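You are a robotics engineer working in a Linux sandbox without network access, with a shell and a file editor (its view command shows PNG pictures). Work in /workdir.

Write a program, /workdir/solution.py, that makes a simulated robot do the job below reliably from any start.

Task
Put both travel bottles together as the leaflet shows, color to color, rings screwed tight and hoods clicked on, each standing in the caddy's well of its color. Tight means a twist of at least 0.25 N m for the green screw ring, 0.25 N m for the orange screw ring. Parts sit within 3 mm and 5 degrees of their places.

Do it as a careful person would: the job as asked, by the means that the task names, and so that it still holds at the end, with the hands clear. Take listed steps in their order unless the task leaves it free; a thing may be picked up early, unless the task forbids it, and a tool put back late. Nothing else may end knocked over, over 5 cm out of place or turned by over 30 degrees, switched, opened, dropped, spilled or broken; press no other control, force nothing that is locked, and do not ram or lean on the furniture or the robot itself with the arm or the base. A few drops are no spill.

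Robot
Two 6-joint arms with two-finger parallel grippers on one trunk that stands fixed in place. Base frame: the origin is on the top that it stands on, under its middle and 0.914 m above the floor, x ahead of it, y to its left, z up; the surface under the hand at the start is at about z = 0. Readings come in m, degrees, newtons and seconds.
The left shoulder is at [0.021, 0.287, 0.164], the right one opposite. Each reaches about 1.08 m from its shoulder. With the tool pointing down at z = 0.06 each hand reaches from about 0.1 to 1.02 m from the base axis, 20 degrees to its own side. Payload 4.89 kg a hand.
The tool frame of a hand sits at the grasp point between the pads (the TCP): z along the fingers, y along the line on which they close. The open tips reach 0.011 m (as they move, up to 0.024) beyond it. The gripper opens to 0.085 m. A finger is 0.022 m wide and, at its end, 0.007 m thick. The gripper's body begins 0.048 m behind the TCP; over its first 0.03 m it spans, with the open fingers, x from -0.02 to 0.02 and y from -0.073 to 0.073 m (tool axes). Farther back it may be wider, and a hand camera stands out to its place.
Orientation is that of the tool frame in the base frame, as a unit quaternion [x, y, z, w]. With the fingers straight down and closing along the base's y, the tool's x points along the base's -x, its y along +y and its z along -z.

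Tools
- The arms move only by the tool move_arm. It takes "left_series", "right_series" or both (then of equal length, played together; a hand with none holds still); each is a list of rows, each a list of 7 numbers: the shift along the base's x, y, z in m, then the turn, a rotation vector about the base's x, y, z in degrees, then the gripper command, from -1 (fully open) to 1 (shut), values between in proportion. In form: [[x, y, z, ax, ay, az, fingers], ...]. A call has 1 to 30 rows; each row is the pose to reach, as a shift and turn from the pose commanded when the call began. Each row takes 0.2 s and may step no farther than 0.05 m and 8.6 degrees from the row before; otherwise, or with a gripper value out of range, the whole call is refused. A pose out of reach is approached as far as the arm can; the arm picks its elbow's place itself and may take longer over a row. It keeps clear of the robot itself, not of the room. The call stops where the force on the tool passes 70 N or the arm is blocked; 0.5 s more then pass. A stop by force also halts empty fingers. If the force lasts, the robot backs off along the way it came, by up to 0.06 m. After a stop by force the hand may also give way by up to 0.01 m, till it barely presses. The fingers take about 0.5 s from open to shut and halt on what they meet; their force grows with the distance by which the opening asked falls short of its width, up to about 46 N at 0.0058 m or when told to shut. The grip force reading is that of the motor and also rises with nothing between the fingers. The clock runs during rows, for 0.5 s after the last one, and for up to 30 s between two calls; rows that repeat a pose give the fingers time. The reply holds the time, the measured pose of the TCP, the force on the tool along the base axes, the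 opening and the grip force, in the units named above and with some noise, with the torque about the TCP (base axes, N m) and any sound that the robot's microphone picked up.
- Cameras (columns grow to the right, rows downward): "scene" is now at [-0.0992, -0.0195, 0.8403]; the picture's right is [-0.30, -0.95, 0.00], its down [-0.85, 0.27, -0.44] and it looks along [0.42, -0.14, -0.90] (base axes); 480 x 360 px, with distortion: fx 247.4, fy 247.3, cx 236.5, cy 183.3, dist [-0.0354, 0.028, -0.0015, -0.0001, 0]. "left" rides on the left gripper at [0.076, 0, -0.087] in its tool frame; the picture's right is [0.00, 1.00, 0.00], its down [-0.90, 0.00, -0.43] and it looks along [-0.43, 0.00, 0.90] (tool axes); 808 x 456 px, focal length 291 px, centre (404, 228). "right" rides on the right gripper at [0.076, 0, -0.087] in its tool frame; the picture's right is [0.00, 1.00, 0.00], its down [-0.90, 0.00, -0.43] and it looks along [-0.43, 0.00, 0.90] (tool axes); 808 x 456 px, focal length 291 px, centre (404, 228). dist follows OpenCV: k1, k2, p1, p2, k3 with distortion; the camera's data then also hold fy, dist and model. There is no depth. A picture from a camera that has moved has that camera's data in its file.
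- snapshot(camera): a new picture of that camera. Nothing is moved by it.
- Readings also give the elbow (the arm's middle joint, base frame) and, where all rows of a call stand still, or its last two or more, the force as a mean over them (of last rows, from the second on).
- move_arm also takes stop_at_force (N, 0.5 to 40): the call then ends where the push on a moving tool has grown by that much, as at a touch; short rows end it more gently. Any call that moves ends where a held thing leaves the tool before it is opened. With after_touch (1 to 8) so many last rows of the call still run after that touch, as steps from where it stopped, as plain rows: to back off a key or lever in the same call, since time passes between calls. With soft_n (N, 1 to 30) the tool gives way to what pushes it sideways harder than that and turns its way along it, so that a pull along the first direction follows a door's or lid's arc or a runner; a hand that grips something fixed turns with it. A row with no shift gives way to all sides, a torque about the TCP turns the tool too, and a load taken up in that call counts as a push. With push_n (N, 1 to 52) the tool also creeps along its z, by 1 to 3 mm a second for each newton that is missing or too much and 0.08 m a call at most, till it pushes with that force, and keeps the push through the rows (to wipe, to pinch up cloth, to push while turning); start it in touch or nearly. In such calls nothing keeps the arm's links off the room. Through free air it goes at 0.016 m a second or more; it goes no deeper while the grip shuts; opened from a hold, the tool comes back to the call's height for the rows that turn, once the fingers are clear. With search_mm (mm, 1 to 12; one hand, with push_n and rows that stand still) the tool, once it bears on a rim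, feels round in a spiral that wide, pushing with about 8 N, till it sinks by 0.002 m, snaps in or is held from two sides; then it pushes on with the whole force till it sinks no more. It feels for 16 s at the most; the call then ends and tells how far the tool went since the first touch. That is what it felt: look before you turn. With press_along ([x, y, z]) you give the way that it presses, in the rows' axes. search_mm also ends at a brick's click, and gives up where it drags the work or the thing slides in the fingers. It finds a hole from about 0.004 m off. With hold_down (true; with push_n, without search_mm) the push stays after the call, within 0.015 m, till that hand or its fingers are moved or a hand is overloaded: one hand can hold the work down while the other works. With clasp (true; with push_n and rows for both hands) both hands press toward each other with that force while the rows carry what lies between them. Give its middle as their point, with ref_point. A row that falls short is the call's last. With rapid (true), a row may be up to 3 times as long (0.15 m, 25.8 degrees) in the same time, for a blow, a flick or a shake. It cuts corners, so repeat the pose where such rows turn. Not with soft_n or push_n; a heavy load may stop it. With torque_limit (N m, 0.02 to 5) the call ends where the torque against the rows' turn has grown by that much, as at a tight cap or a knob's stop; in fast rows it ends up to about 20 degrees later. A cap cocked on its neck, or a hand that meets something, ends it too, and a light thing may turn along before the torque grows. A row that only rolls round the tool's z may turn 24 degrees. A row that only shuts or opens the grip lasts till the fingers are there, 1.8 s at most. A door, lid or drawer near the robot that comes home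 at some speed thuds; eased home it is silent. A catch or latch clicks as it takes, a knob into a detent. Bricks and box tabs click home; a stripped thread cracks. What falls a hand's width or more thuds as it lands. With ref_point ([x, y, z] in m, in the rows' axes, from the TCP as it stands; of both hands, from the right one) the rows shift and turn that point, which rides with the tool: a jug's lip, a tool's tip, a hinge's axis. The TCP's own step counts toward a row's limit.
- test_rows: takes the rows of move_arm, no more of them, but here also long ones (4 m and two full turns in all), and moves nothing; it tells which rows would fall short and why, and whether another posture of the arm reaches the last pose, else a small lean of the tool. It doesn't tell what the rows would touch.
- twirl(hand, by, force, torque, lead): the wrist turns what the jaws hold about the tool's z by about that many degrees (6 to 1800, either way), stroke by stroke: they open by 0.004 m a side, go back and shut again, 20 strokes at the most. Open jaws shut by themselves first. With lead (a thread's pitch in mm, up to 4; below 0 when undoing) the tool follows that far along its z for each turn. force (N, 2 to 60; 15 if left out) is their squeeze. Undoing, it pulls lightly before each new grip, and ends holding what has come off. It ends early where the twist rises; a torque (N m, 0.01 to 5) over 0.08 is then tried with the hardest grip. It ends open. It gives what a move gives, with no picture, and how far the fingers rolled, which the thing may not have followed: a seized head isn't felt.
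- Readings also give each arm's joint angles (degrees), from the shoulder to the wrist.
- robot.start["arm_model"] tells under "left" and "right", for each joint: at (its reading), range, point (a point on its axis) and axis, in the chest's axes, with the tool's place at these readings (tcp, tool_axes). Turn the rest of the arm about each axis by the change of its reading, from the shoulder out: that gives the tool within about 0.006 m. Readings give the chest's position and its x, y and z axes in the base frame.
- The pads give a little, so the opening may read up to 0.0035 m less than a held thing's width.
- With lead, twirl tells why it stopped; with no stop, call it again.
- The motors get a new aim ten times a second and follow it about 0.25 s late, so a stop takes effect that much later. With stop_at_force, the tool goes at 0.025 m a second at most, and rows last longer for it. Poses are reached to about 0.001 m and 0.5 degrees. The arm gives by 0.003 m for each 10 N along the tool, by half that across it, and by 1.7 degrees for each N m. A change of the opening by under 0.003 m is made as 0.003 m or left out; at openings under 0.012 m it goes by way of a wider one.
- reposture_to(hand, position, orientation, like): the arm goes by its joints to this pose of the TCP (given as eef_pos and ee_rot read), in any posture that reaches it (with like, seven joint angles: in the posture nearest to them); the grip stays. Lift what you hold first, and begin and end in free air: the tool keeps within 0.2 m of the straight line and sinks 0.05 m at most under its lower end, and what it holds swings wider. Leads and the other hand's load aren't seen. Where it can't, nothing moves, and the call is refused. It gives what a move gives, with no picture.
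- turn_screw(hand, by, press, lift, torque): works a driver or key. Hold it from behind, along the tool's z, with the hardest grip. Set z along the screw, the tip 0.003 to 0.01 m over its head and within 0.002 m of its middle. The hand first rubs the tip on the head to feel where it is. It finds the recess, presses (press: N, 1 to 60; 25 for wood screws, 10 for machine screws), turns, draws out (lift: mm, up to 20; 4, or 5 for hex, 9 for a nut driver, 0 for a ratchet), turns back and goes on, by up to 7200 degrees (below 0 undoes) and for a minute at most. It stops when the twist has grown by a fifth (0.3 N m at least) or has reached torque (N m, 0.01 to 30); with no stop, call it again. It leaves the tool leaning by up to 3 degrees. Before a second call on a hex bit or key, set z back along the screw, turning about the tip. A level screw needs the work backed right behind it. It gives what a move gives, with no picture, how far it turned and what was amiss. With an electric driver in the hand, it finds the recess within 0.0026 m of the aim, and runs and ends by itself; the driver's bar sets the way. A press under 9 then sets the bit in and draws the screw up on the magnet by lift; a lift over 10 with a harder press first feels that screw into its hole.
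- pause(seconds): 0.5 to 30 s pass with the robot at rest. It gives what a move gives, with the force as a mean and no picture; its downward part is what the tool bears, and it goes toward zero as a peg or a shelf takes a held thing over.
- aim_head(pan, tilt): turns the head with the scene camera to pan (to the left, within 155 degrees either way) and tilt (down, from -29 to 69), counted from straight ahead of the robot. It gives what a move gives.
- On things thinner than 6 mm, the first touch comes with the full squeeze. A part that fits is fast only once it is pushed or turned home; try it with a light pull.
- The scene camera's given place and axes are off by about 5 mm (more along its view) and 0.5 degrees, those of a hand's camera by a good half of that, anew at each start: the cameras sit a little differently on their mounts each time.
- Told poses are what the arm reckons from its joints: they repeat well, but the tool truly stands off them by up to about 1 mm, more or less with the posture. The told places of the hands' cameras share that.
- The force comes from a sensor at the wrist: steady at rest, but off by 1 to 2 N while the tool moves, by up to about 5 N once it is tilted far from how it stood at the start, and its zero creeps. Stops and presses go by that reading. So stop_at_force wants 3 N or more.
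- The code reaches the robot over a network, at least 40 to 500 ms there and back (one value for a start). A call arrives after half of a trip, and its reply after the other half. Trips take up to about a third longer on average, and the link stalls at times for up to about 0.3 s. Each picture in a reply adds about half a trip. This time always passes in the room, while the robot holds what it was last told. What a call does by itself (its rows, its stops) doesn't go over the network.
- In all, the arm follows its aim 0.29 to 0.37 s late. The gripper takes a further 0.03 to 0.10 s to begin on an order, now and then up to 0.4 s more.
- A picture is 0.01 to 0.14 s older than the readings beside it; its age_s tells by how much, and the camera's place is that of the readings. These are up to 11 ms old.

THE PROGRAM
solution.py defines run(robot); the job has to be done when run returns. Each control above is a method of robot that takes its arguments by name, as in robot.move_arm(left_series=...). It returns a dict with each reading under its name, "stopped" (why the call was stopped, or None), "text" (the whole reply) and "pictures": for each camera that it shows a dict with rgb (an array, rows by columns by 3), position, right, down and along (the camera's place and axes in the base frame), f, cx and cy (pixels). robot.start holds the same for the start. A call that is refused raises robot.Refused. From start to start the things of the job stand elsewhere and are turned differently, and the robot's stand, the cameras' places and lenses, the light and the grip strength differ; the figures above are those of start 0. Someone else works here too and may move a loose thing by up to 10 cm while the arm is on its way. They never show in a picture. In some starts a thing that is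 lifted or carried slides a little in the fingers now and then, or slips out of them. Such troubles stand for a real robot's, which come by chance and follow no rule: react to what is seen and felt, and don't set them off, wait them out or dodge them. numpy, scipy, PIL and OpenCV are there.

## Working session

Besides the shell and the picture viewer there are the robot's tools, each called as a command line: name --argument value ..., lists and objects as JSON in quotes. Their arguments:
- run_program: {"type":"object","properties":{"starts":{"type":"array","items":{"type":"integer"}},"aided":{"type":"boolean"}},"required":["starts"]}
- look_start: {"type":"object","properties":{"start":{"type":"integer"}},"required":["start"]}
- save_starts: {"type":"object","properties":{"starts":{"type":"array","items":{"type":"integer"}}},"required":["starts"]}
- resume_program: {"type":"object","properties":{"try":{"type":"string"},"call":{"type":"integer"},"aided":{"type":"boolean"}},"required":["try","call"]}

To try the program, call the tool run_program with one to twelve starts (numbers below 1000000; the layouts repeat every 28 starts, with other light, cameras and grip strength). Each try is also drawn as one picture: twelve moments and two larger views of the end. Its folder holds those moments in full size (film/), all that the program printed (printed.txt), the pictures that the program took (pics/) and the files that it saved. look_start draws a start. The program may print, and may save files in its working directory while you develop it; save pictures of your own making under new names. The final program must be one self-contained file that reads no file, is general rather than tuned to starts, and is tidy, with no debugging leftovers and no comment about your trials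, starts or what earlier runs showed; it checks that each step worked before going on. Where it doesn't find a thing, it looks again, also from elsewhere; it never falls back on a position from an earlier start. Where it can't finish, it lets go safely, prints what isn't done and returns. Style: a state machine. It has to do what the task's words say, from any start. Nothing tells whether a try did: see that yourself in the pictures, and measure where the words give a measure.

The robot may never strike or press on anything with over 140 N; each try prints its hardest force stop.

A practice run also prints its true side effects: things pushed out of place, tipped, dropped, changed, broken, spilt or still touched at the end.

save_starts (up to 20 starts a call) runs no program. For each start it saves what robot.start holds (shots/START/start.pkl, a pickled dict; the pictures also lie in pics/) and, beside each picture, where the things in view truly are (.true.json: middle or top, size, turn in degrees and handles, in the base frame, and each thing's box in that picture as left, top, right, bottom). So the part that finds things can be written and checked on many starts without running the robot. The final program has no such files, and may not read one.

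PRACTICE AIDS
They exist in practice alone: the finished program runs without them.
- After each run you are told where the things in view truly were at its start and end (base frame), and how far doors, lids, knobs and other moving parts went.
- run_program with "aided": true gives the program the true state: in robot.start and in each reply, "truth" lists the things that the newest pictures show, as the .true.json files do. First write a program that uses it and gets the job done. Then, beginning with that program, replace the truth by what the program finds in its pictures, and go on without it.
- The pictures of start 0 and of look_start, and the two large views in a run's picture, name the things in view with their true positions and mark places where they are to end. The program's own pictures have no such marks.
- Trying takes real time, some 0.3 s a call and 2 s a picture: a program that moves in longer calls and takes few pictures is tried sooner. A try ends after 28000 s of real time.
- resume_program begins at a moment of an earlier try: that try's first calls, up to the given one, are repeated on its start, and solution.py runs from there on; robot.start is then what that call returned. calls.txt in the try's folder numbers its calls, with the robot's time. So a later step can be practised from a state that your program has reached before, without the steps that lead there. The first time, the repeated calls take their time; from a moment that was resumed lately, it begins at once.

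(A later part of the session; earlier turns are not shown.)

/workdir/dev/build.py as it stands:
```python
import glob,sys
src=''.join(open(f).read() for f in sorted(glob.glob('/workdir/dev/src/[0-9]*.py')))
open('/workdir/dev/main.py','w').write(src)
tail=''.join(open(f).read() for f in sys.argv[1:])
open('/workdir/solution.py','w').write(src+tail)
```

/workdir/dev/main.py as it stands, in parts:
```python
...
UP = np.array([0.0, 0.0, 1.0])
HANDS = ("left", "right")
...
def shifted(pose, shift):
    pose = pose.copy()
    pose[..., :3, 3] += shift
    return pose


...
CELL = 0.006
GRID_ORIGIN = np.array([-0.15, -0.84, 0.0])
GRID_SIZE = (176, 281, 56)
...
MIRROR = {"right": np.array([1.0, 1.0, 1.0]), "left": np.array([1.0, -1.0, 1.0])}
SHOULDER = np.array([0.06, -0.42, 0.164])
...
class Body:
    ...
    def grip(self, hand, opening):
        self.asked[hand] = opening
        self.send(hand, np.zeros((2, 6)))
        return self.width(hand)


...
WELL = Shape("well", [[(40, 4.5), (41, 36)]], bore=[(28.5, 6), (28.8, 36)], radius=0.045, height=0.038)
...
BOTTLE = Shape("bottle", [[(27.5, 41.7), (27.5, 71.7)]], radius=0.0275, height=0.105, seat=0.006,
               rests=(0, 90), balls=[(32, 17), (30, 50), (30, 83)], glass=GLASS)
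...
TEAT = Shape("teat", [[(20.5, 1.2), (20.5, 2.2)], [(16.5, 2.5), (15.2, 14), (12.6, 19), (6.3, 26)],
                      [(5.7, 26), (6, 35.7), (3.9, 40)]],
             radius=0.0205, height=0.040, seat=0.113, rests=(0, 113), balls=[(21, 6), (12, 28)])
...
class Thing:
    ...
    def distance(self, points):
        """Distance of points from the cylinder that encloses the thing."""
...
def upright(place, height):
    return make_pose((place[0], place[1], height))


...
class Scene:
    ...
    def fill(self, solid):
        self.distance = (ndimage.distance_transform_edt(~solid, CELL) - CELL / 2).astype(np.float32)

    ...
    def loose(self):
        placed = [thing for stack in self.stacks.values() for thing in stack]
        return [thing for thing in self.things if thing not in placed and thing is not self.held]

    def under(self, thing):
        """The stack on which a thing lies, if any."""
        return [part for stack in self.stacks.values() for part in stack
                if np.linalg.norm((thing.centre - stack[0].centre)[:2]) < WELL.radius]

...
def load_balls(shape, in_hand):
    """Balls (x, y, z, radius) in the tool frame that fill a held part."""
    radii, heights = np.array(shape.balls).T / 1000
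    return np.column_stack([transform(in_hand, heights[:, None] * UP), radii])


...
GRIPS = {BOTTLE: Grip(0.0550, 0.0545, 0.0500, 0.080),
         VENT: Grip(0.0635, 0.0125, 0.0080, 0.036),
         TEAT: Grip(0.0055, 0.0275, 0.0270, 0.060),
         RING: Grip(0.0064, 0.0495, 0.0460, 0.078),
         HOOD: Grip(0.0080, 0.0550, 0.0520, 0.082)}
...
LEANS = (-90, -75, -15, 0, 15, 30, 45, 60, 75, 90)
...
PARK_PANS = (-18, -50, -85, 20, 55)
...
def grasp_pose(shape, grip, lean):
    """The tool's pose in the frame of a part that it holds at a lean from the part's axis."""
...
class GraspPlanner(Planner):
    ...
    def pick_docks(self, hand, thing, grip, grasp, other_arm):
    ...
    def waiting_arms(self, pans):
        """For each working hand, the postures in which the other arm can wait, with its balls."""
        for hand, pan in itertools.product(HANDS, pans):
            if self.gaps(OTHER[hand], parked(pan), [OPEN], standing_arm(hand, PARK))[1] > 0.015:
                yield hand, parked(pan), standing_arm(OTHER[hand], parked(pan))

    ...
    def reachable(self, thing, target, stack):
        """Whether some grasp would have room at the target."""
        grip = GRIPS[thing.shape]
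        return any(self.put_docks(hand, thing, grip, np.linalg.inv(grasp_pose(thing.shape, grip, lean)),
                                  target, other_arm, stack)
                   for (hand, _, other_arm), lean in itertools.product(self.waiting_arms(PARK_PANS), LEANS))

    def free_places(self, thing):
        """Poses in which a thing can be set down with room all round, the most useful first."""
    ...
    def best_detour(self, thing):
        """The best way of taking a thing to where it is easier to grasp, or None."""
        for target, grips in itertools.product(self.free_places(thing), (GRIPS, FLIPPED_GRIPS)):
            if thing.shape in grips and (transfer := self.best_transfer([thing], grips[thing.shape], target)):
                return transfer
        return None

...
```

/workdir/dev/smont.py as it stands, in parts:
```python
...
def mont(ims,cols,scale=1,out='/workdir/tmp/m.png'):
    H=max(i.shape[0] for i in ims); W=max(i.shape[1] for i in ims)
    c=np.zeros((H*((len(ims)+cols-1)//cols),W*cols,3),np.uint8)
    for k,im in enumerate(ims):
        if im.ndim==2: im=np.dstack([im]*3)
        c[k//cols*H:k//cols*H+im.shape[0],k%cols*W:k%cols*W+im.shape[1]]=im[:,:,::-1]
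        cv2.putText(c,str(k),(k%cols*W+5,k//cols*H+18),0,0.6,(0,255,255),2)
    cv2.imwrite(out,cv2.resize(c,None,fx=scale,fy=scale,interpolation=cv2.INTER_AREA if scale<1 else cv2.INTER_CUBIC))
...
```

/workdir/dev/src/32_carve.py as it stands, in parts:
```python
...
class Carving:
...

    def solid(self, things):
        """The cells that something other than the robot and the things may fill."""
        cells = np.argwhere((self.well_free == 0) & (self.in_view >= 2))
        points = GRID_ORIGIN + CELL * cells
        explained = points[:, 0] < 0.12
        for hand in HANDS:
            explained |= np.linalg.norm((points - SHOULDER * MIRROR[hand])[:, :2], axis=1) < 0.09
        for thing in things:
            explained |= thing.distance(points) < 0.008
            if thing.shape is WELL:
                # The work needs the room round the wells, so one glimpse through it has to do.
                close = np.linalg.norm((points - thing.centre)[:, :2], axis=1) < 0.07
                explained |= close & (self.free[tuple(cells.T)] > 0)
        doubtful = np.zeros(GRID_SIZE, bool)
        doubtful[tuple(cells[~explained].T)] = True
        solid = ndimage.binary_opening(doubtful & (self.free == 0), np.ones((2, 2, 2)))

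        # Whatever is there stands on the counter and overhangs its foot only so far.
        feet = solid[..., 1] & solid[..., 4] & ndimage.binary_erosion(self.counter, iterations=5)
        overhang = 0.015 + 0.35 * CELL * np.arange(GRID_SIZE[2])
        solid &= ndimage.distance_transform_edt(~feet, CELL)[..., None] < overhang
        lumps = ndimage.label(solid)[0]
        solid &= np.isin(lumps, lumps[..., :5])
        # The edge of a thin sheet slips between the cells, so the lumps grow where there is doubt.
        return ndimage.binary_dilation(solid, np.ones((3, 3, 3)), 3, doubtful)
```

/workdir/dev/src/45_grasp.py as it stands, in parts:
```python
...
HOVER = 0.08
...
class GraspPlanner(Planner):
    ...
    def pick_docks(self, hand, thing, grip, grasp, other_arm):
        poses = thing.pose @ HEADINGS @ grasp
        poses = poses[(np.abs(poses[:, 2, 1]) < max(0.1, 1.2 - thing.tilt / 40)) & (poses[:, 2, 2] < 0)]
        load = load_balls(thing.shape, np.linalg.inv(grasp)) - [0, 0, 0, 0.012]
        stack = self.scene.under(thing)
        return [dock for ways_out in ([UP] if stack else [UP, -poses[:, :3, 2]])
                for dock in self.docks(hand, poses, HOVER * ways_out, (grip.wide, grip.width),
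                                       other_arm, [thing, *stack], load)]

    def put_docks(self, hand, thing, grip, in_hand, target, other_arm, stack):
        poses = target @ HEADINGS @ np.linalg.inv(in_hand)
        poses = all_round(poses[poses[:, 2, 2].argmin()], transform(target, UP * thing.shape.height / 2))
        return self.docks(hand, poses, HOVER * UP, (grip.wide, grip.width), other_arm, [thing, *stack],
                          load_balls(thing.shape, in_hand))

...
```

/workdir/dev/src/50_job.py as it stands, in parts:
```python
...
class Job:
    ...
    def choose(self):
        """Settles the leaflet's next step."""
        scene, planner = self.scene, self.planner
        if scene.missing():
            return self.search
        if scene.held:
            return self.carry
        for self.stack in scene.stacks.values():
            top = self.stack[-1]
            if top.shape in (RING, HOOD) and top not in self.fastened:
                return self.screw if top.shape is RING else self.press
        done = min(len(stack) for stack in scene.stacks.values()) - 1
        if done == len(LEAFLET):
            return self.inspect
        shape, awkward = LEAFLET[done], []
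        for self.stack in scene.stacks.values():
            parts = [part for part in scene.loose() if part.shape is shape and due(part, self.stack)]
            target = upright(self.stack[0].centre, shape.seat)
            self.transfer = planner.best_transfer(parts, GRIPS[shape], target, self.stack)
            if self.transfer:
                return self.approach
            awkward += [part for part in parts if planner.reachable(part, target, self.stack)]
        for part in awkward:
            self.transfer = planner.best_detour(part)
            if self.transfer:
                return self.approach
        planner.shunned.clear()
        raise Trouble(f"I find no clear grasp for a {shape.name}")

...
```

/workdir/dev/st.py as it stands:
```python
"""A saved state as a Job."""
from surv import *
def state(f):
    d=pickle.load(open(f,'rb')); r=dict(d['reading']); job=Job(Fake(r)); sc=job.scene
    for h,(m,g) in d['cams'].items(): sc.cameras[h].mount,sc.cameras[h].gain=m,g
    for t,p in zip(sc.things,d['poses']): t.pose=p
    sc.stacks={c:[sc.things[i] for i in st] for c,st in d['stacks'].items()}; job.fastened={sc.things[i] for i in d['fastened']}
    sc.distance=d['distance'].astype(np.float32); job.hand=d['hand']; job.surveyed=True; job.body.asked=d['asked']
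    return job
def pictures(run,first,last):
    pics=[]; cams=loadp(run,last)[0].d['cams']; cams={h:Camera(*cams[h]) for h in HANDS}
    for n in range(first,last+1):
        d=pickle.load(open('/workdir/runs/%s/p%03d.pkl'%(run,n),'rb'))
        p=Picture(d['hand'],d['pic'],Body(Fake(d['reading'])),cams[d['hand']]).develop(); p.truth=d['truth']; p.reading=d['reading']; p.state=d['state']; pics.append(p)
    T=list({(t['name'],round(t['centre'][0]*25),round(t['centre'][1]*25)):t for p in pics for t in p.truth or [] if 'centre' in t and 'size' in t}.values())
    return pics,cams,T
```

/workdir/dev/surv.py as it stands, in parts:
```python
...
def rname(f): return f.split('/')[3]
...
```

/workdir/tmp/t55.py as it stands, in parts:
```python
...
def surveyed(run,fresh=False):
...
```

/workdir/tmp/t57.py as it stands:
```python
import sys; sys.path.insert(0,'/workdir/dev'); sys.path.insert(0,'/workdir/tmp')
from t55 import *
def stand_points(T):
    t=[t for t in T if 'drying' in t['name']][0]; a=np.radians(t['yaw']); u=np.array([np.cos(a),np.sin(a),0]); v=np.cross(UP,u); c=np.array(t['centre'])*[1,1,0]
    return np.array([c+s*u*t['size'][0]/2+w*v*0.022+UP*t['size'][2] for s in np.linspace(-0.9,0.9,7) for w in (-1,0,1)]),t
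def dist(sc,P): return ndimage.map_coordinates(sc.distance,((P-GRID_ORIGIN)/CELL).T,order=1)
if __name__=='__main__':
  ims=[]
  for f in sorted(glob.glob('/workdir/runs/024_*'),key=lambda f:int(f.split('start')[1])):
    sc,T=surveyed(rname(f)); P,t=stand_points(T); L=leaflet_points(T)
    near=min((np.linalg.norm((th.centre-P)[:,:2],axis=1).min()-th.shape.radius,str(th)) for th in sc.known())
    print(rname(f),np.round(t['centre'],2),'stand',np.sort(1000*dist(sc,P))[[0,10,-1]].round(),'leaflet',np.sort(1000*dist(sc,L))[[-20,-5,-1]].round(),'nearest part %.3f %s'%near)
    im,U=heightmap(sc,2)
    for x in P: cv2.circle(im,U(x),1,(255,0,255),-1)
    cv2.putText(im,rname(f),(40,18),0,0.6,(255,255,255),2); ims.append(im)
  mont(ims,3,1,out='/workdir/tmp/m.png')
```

View /workdir/tmp/m.png

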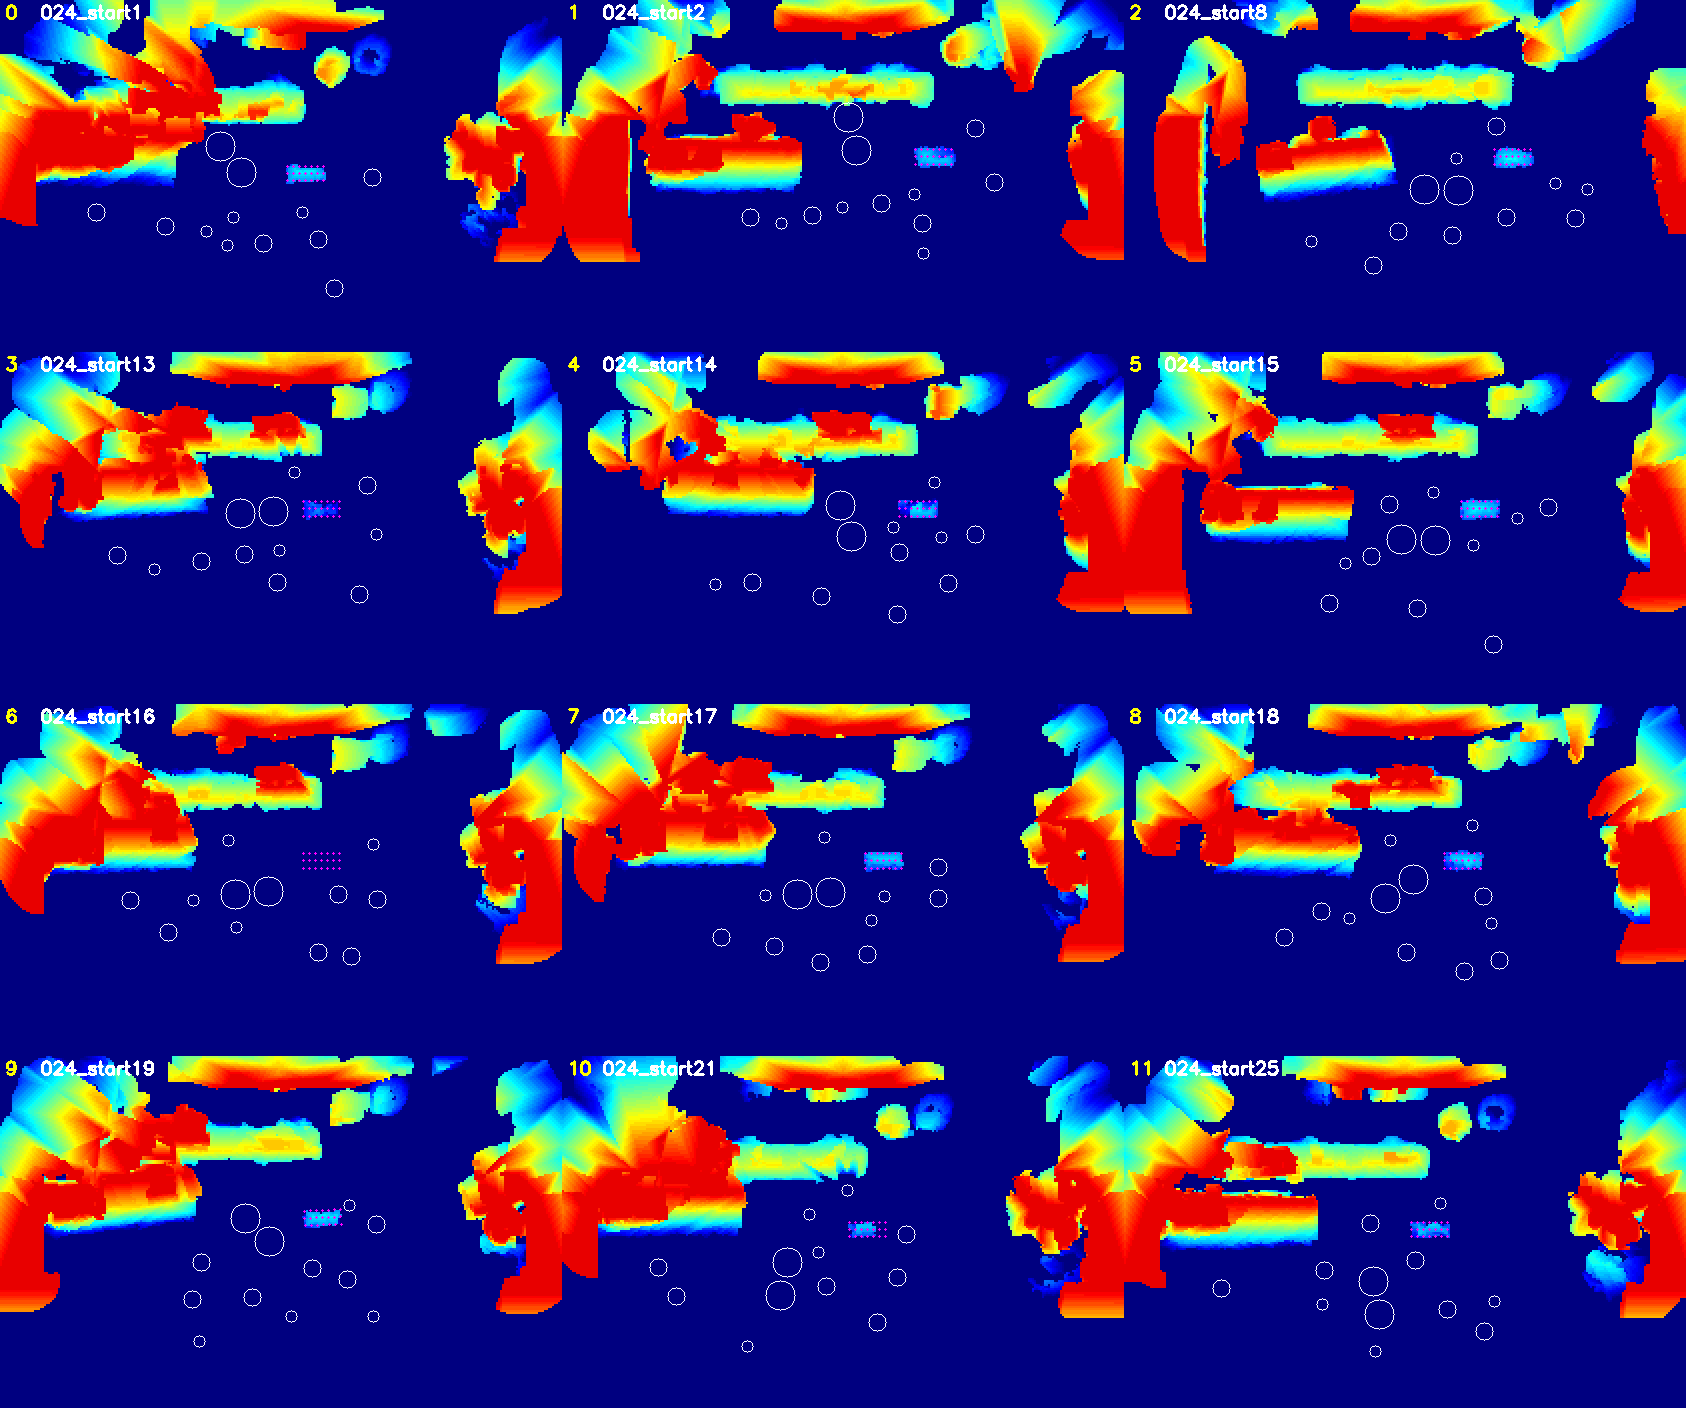

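```bash
cd /workdir; cat > tmp/t58.py <<'EOF'
import sys; sys.path.insert(0,'/workdir/dev'); sys.path.insert(0,'/workdir/tmp')
from t57 import *
ims=[]
for f in sorted(glob.glob('/workdir/runs/024_*'),key=lambda f:int(f.split('start')[1])):
    sc,T=surveyed(rname(f)); P,t=stand_points(T); c=sc.carving
    i,j=((np.array(t['centre'])-GRID_ORIGIN)/CELL).round().astype(int)[:2]
    row=[]
    for k in (1,4,8,11):
        r=(c.free/np.maximum(c.in_view,1))[i-22:i+23,j-30:j+31,k][::-1,::-1]
        row.append(cv2.resize(cv2.applyColorMap((np.clip(r/0.8,0,1)*255).astype(np.uint8),cv2.COLORMAP_JET)[...,::-1],None,fx=3,fy=3,interpolation=cv2.INTER_NEAREST))
    ims.append(np.hstack(row)); print(rname(f),c.in_view[i,j,11],c.free[i-1:i+2,j-8:j+9:2,11].tolist())
mont(ims,2,1,out='/workdir/tmp/m.png')
EOF
OMP_NUM_THREADS=1 python3 tmp/t58.py
```

```text
024_start1 16 [[0, 1, 1, 0, 0, 1, 1, 0, 0], [0, 1, 1, 0, 0, 1, 2, 0, 0], [0, 1, 1, 0, 0, 0, 2, 0, 0]]
024_start2 10 [[0, 0, 1, 0, 0, 0, 0, 0, 0], [0, 0, 1, 1, 0, 0, 0, 0, 0], [1, 1, 1, 0, 0, 0, 0, 0, 0]]
024_start8 14 [[0, 1, 0, 0, 0, 0, 0, 0, 0], [0, 1, 0, 0, 0, 0, 0, 0, 0], [1, 0, 0, 0, 0, 0, 2, 0, 0]]
024_start13 18 [[0, 1, 1, 0, 0, 0, 3, 2, 1], [0, 1, 1, 0, 0, 0, 3, 2, 1], [1, 0, 0, 0, 0, 0, 0, 1, 1]]
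024_start14 14 [[0, 0, 0, 0, 0, 0, 2, 2, 1], [0, 0, 0, 0, 0, 0, 3, 3, 1], [0, 1, 1, 0, 0, 1, 3, 2, 1]]
024_start15 13 [[0, 0, 0, 0, 0, 0, 1, 1, 1], [0, 0, 1, 0, 0, 0, 2, 2, 0], [0, 0, 2, 0, 0, 0, 0, 2, 0]]
024_start16 16 [[1, 1, 1, 0, 0, 0, 1, 0, 0], [0, 1, 2, 0, 0, 0, 2, 1, 0], [1, 2, 1, 0, 0, 0, 1, 0, 0]]
024_start17 15 [[1, 1, 1, 0, 0, 0, 3, 2, 0], [1, 0, 0, 0, 0, 0, 3, 2, 0], [1, 0, 0, 0, 0, 0, 0, 0, 0]]
024_start18 11 [[0, 1, 1, 0, 0, 0, 1, 2, 1], [0, 1, 0, 0, 0, 0, 1, 1, 0], [0, 2, 2, 0, 0, 0, 1, 0, 0]]
024_start19 16 [[1, 0, 0, 0, 0, 0, 1, 2, 0], [1, 0, 0, 0, 0, 0, 1, 2, 0], [1, 0, 0, 0, 0, 0, 1, 1, 0]]
024_start21 18 [[2, 1, 3, 0, 0, 0, 2, 0, 1], [2, 3, 3, 0, 0, 1, 3, 1, 2], [2, 3, 3, 1, 0, 0, 3, 1, 0]]
024_start25 16 [[0, 1, 3, 1, 0, 0, 1, 1, 1], [0, 1, 3, 1, 0, 0, 1, 1, 1], [0, 1, 1, 0, 0, 0, 1, 0, 1]]
```

View /workdir/tmp/m.png

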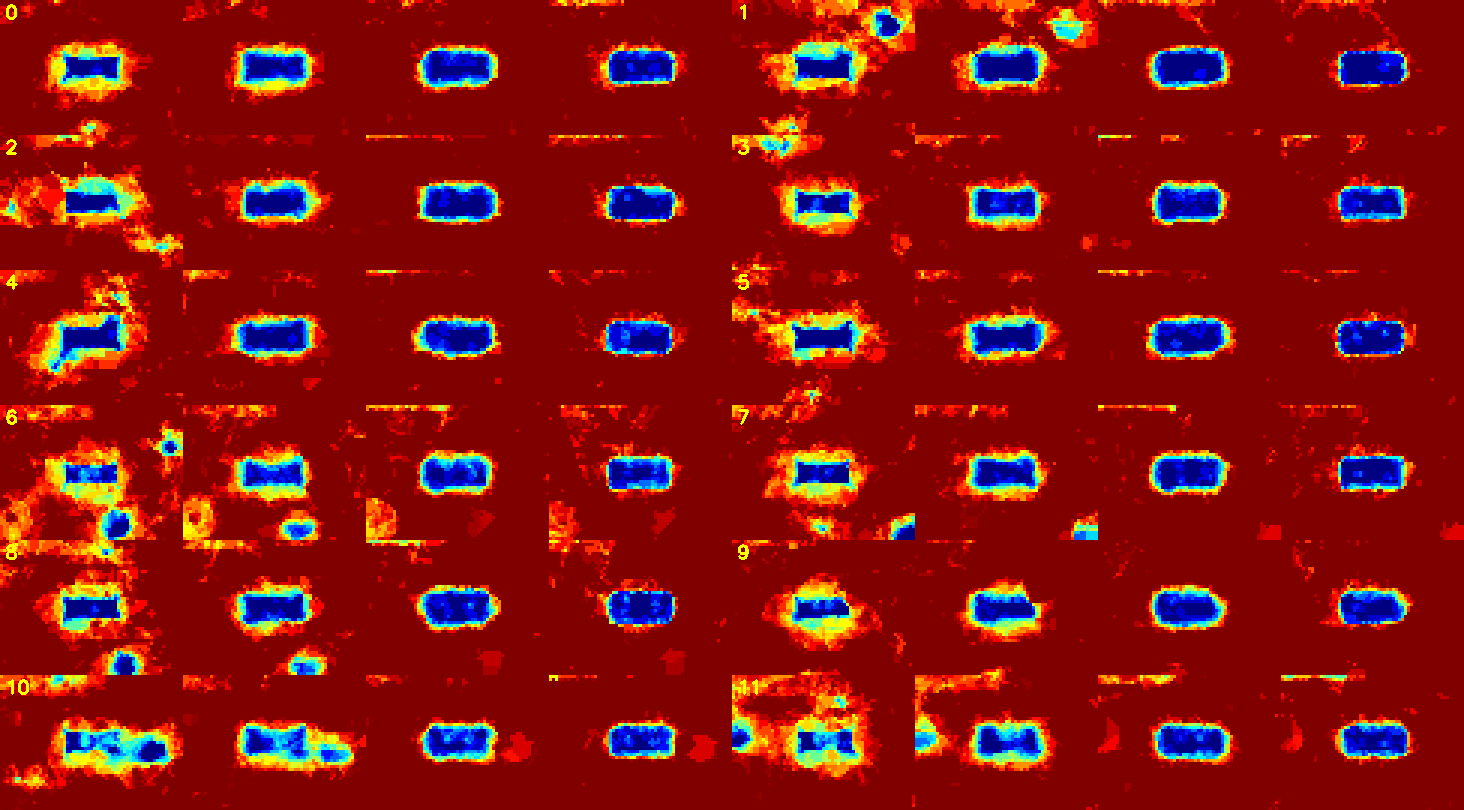

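```bash
cd /workdir; python3 - <<'EOF'
p='dev/src/32_carve.py'; s=open(p).read()
a=s.index('    def solid(self, things):'); b=s.index('        # Whatever is there stands')
s=s[:a]+'''    def solid(self, things):
        """The cells that something other than the robot and the things may fill."""
        glimpsed = self.free > 0.04 * self.in_view
        # Open frames let some sight through, and low down free space is seen from most sides.
        hidden = ~glimpsed | ((self.free <= 0.25 * self.in_view) & (CELL * np.arange(GRID_SIZE[2]) < 0.08))
        cells = np.nonzero((hidden | (self.well_free == 0)) & (self.in_view >= 2))
        points = GRID_ORIGIN + CELL * np.column_stack(cells)
        explained = points[:, 0] < 0.12
        for hand in HANDS:
            explained |= np.linalg.norm((points - SHOULDER * MIRROR[hand])[:, :2], axis=1) < 0.09
        for thing in things:
            explained |= thing.distance(points) < 0.008
            if thing.shape is WELL:
                # The work needs the room round the wells, so there a glimpse has to do.
                explained |= glimpsed[cells] & (np.linalg.norm((points - thing.centre)[:, :2], axis=1) < 0.07)
        doubtful = np.zeros(GRID_SIZE, bool)
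        doubtful[cells] = ~explained
        solid = ndimage.binary_opening(doubtful & hidden, np.ones((2, 2, 2)))

'''+s[b:]
open(p,'w').write(s)
EOF
python3 dev/build.py dev/tail_log.py; export OMP_NUM_THREADS=1; python3 tmp/t57.py;  (python3 tmp/t55.py 0 > tmp/a.txt 2>&1 &) ; python3 tmp/t55.py 1 > tmp/b.txt 2>&1; sleep 8; cat tmp/a.txt tmp/b.txt
```

```text
024_start1 [ 0.38 -0.08  0.03] stand [-3. -3.  1.] leaflet [ 9. 12. 15.] nearest part 0.075 blue vent
024_start2 [ 0.43 -0.28  0.03] stand [-3. -3. -3.] leaflet [5. 8. 9.] nearest part 0.067 green bottle
024_start8 [ 0.43 -0.32  0.03] stand [-3. -3.  1.] leaflet [ 9. 28. 49.] nearest part 0.038 green hood
024_start13 [ 0.43 -0.12  0.03] stand [-3. -3.  2.] leaflet [ 6. 14. 20.] nearest part 0.046 green well
024_start14 [ 0.43 -0.22  0.03] stand [-3. -3.  0.] leaflet [ 7. 17. 19.] nearest part 0.017 blue vent
024_start15 [ 0.43 -0.22  0.03] stand [-3. -3. -3.] leaflet [ 4. 11. 15.] nearest part 0.042 grey teat
024_start16 [ 0.43 -0.12  0.03] stand [-3. -3.  2.] leaflet [ 6. 15. 21.] nearest part 0.051 green bottle
024_start17 [ 0.43 -0.12  0.03] stand [-3. -3. -1.] leaflet [ 5. 13. 17.] nearest part 0.065 blue vent
024_start18 [ 0.43 -0.18  0.03] stand [-3. -3.  3.] leaflet [ 6. 15. 17.] nearest part 0.055 orange well
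024_start19 [ 0.42 -0.13  0.03] stand [-3. -3. 11.] leaflet [ 4. 10. 17.] nearest part 0.011 blue vent
024_start21 [ 0.38 -0.08  0.03] stand [-3. -3.  2.] leaflet [ 4. 12. 15.] nearest part 0.038 green bottle
024_start25 [ 0.38 -0.08  0.03] stand [-3. -3.  1.] leaflet [ 4. 12. 18.] nearest part 0.034 blue vent
    024_start1 l15:1.2 l15:1.3 r15:1.0 l0:0.5 r15:1.1 l15:1.2 l15:1.2 S100 l15:1.6 S169 r15:1.6 l0:0.7
    024_start8 r15:1.3 r0:0.5 l0:0.4 r0:0.6 r0:0.7 l15:1.6 r0:0.6 S170 r0:0.5 S170 r0:0.7 l15:1.2
    024_start14 r0:0.7 r0:0.5 r0:0.4 l0:0.5 r0:0.7 r30:2.2 l0:0.5 S170 l15:1.4 S170 l30:2.1 r0:0.7
    024_start16 l0:0.6 l15:1.4 r0:0.4 r0:0.5 r0:0.5 r0:0.5 r15:1.4 S170 l15:2.0 S170 r0:0.8 l0:0.5
    024_start18 l0:0.6 l0:0.7 r0:0.4 r0:0.4 r0:0.5 l15:1.1 r0:0.7 S169 l30:2.3 S170 r30:2.6 r15:1.3
    024_start21 l0:0.7 l0:0.7 r0:0.4 l0:0.7 r0:0.4 l30:2.2 r0:0.6 S170 l30:2.3 S170 l0:0.7 l0:0.8
    024_start2 r15:3.6 r0:0.4 l0:0.9 r0:1.2 r0:1.2 l0:0.7 l0p-85:3.5 S60 l15:1.7 S170 l0:3.8 r0:0.7
    024_start13 r0:0.4 l0:0.6 r0:0.4 l0:0.4 l0:0.6 l15:1.3 r15:1.4 S170 l15:1.3 S169 r0:0.5 l0:0.6
    024_start15 r0:0.4 r0:0.5 r0:0.4 l0:0.4 r0:0.5 r0:0.6 r0:0.6 S170 l15:1.4 S170 r30:2.3 r15:1.2
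    024_start17 r0:0.8 l30:2.2 l0:0.5 l0:0.5 r0:0.4 l0:0.6 r0:0.7 S170 l15:1.3 S170 l0:0.7 l0:0.5
    024_start19 l0:0.5 l0:0.6 r30:2.2 r75:7.6 l15:1.2 l15:1.8 r0:0.7 S169 l15:1.4 S169 r0:0.5 l0:0.7
    024_start25 r0:0.4 l0:0.7 r0:0.4 r15:1.4 l0:1.1 l15:1.4 l0:0.5 S170 l15:1.6 S170 r0:0.7 r15:2.1
```

View /workdir/tmp/m.png

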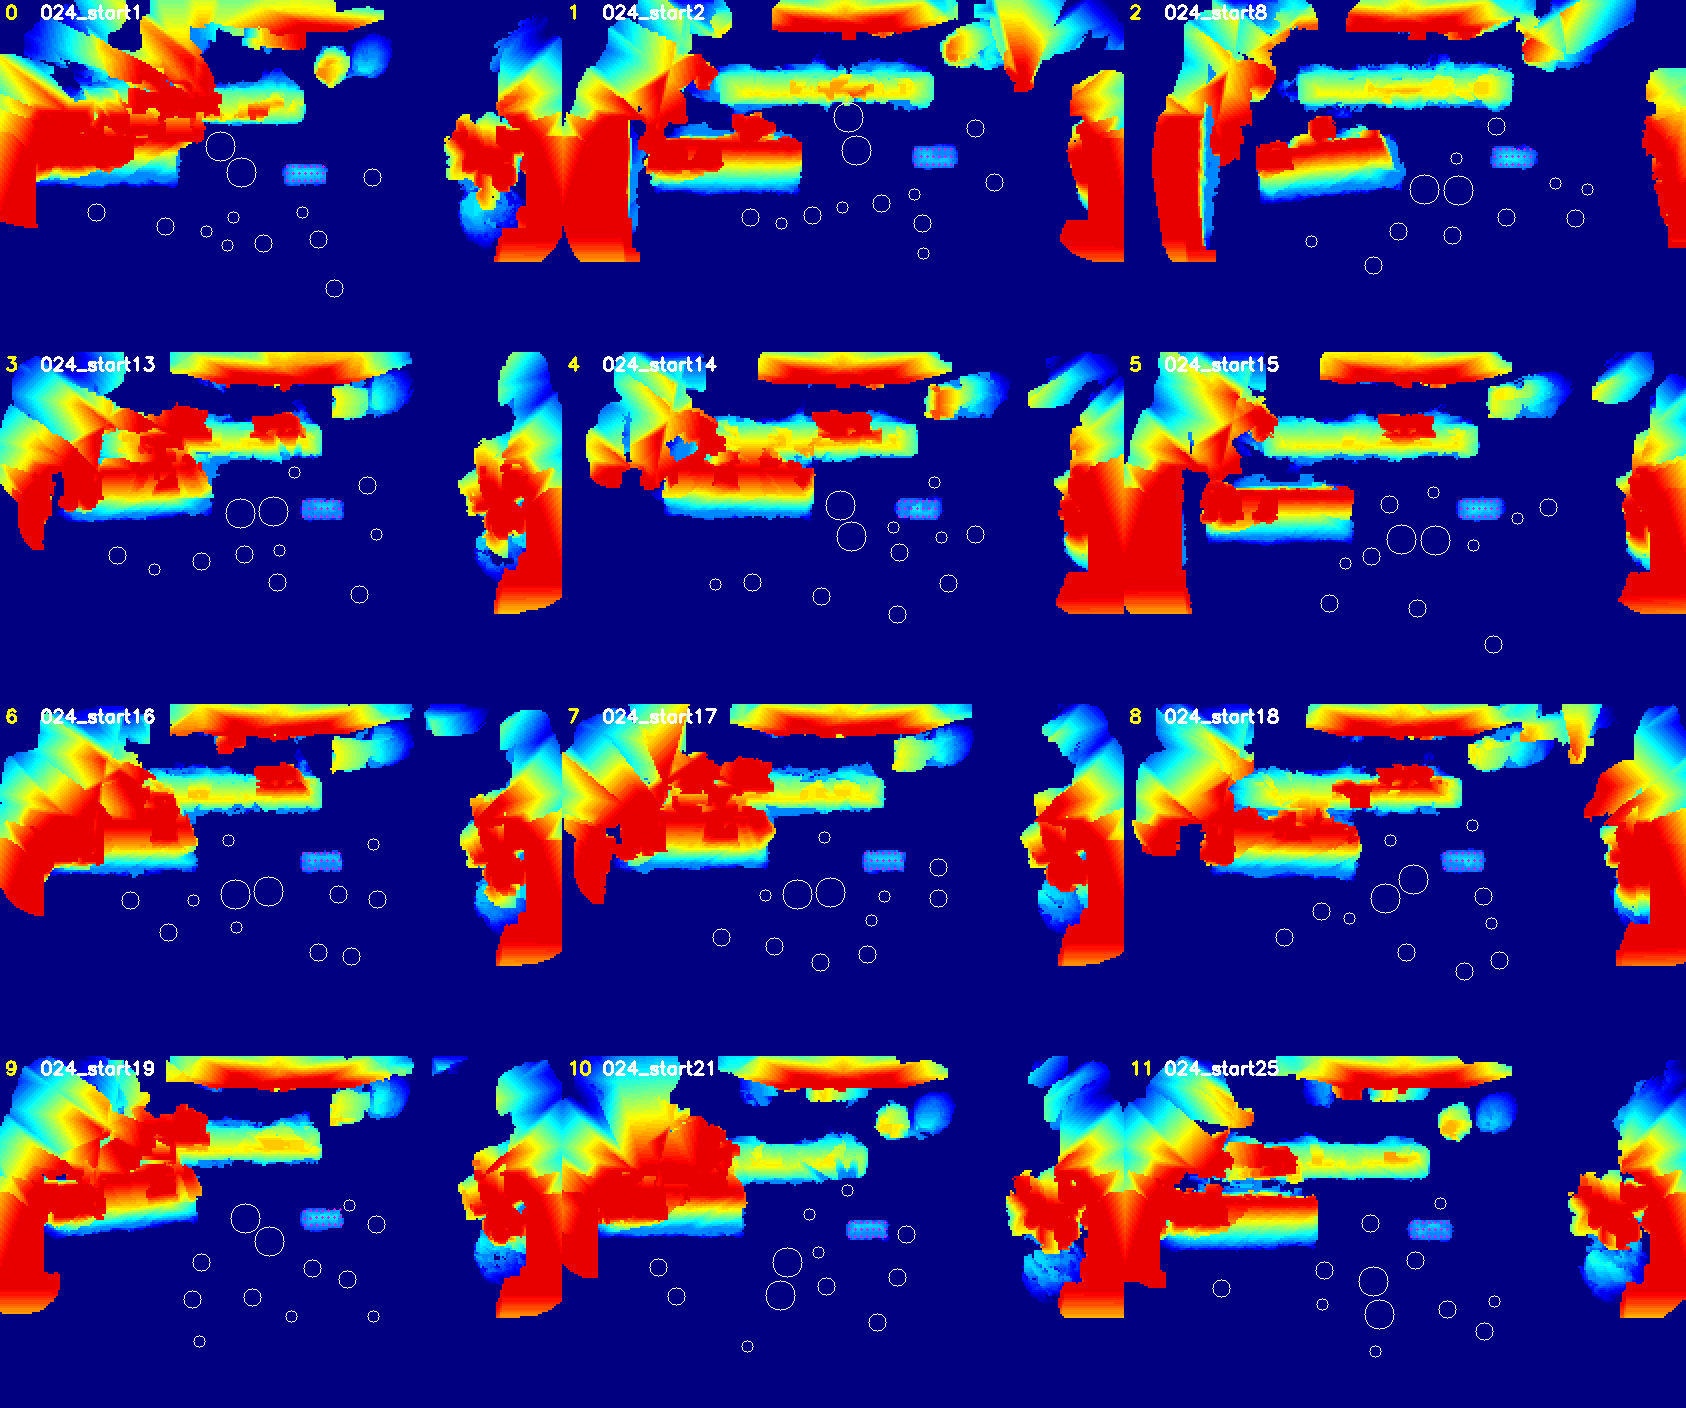

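```bash
cd /workdir; python3 - <<'EOF'
p='dev/src/50_job.py'; s=open(p).read()
s=s.replace('''        for part in awkward:
            self.transfer = planner.best_detour(part)
''','''        neighbours = [other for part in awkward for other in scene.loose()
                      if other is not part and part.distance(other.centre) < 0.07]
        for part in awkward + neighbours:
            self.transfer = planner.best_detour(part)
''')
open(p,'w').write(s)
EOF
python3 dev/build.py dev/tail_log.py
cat > tmp/t59.py <<'EOF'
import sys; sys.path.insert(0,'/workdir/dev')
from st import *
for f in sys.argv[1:]:
    job=state(f); t0=time.time()
    try:
        r=job.choose(); t=job.transfer; print(r.__name__,t.thing,t.hand,t.tries,t.cost,'%.0fs'%(time.time()-t0))
    except Trouble as e: print(e,'%.0fs'%(time.time()-t0))
EOF
OMP_NUM_THREADS=1 python3 tmp/t59.py runs/024_start16/s166.pkl
cat > tmp/mon.sh <<'EOF'
#!/bin/bash
for i in $(seq 1 2000); do echo "$(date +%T) $(free -m | awk '/Mem/{print $3}') $(ps -eo rss,cmd | awk '/python/ && !/awk/{printf "%d ", $1/1024}')"; sleep 10; done > /workdir/tmp/mem.txt
EOF
chmod +x tmp/mon.sh; nohup setsid tmp/mon.sh >/dev/null 2>&1 &
df -h /workdir | tail -1; du -sh runs
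```

```text
I find no clear grasp for a bottle 9s
/dev/vda        252G  7.9G   74G  10% /
6.1G	runs
```

```bash
cd /workdir; cat > tmp/t60.py <<'EOF'
import sys; sys.path.insert(0,'/workdir/dev')
from st import *
job=state('/workdir/runs/024_start16/s166.pkl'); sc=job.scene; pl=job.planner
b=[t for t in sc.loose() if t.shape is BOTTLE][0]; th=[t for t in sc.loose() if t.shape is TEAT][0]
print(b.distance(th.centre), pl.reachable(b,upright(sc.stacks['orange'][0].centre,0.006),sc.stacks['orange']))
for hand,park,oa in pl.waiting_arms(PARK_PANS[:2]):
    print(hand,park[0],[(lean,len(pl.pick_docks(hand,th,GRIPS[TEAT],grasp_pose(TEAT,GRIPS[TEAT],lean),oa))) for lean in LEANS])
print([p[:3,3].round(2) for p in pl.free_places(th)])
th.pose=shifted(th.pose,[0,-0.3,0])
for hand,park,oa in pl.waiting_arms(PARK_PANS[:2]):
    print(hand,park[0],[(lean,len(pl.pick_docks(hand,b,GRIPS[BOTTLE],grasp_pose(BOTTLE,GRIPS[BOTTLE],lean),oa))) for lean in LEANS])
EOF
OMP_NUM_THREADS=1 python3 tmp/t60.py
```

```text
0.012430435085919258 True
left -18.0 [(-90, 0), (-75, 0), (-15, 0), (0, 0), (15, 0), (30, 0), (45, 0), (60, 0), (75, 0), (90, 0)]
left -50.0 [(-90, 0), (-75, 0), (-15, 0), (0, 0), (15, 0), (30, 0), (45, 0), (60, 0), (75, 0), (90, 0)]
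right -18.0 [(-90, 0), (-75, 0), (-15, 0), (0, 0), (15, 0), (30, 0), (45, 0), (60, 0), (75, 0), (90, 0)]
right -50.0 [(-90, 0), (-75, 0), (-15, 0), (0, 0), (15, 0), (30, 0), (45, 0), (60, 0), (75, 0), (90, 0)]
[array([ 0.44, -0.12,  0.  ]), array([ 0.29, -0.15,  0.  ]), array([ 0.41, -0.39,  0.  ]), array([ 0.42, -0.12,  0.02]), array([ 0.27, -0.15,  0.02]), array([ 0.39, -0.39,  0.02])]
left -18.0 [(-90, 2), (-75, 0), (-15, 0), (0, 0), (15, 0), (30, 0), (45, 0), (60, 0), (75, 2), (90, 2)]
left -50.0 [(-90, 2), (-75, 0), (-15, 0), (0, 0), (15, 0), (30, 0), (45, 0), (60, 0), (75, 2), (90, 2)]
right -18.0 [(-90, 2), (-75, 0), (-15, 0), (0, 0), (15, 0), (30, 0), (45, 0), (60, 0), (75, 0), (90, 2)]
right -50.0 [(-90, 0), (-75, 0), (-15, 0), (0, 0), (15, 0), (30, 0), (45, 0), (60, 0), (75, 0), (90, 0)]
```

```bash
cd /workdir; python3 - <<'EOF'
p='dev/src/45_grasp.py'; s=open(p).read()
a=s.index('        load = load_balls(thing.shape, np.linalg.inv(grasp)) - [0, 0, 0, 0.012]'); b=s.index('    def put_docks(')
s=s[:a]+'''        stack = self.scene.under(thing)
        room = (grip.wide, grip.width), other_arm, [thing, *stack]
        docks = self.docks(hand, poses, HOVER * UP, *room)
        if not stack:
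            load = load_balls(thing.shape, np.linalg.inv(grasp)) - [0, 0, 0, 0.012]
            docks += self.docks(hand, poses, -HOVER * poses[:, :3, 2], *room, load)
        return docks

'''+s[b:]
open(p,'w').write(s)
EOF
python3 dev/build.py dev/tail_log.py; OMP_NUM_THREADS=1 python3 tmp/t59.py runs/024_start16/s166.pkl; grep -h -A12 'TROUBLE.*\(slipped\|left the\)' runs/02[2-4]*/log.txt | grep -v '^   #' | grep 'TROUBLE\|search' | cut -c1-120; grep -h -B3 'TROUBLE.*slipped' runs/02[2-4]*/log.txt | cut -c1-260
```

```text
approach orange bottle right 2 10.15441931344609 1s
TROUBLE the left arm was stopped on its way: stopped in row 4 (left hand): the held thing left the tool; the commanded p
TROUBLE the right hand was stopped on its way out: stopped in row 5 (right hand): the held thing left the tool; the comm
TROUBLE the left arm was stopped on its way: stopped in row 10 (left hand): the held thing left the tool; the commanded 
TROUBLE the right hand was stopped on its way out: stopped in row 5 (right hand): the held thing left the tool; the comm
TROUBLE the left hand was stopped on its way out: stopped in row 5 (left hand): the held thing left the tool; the comman
```

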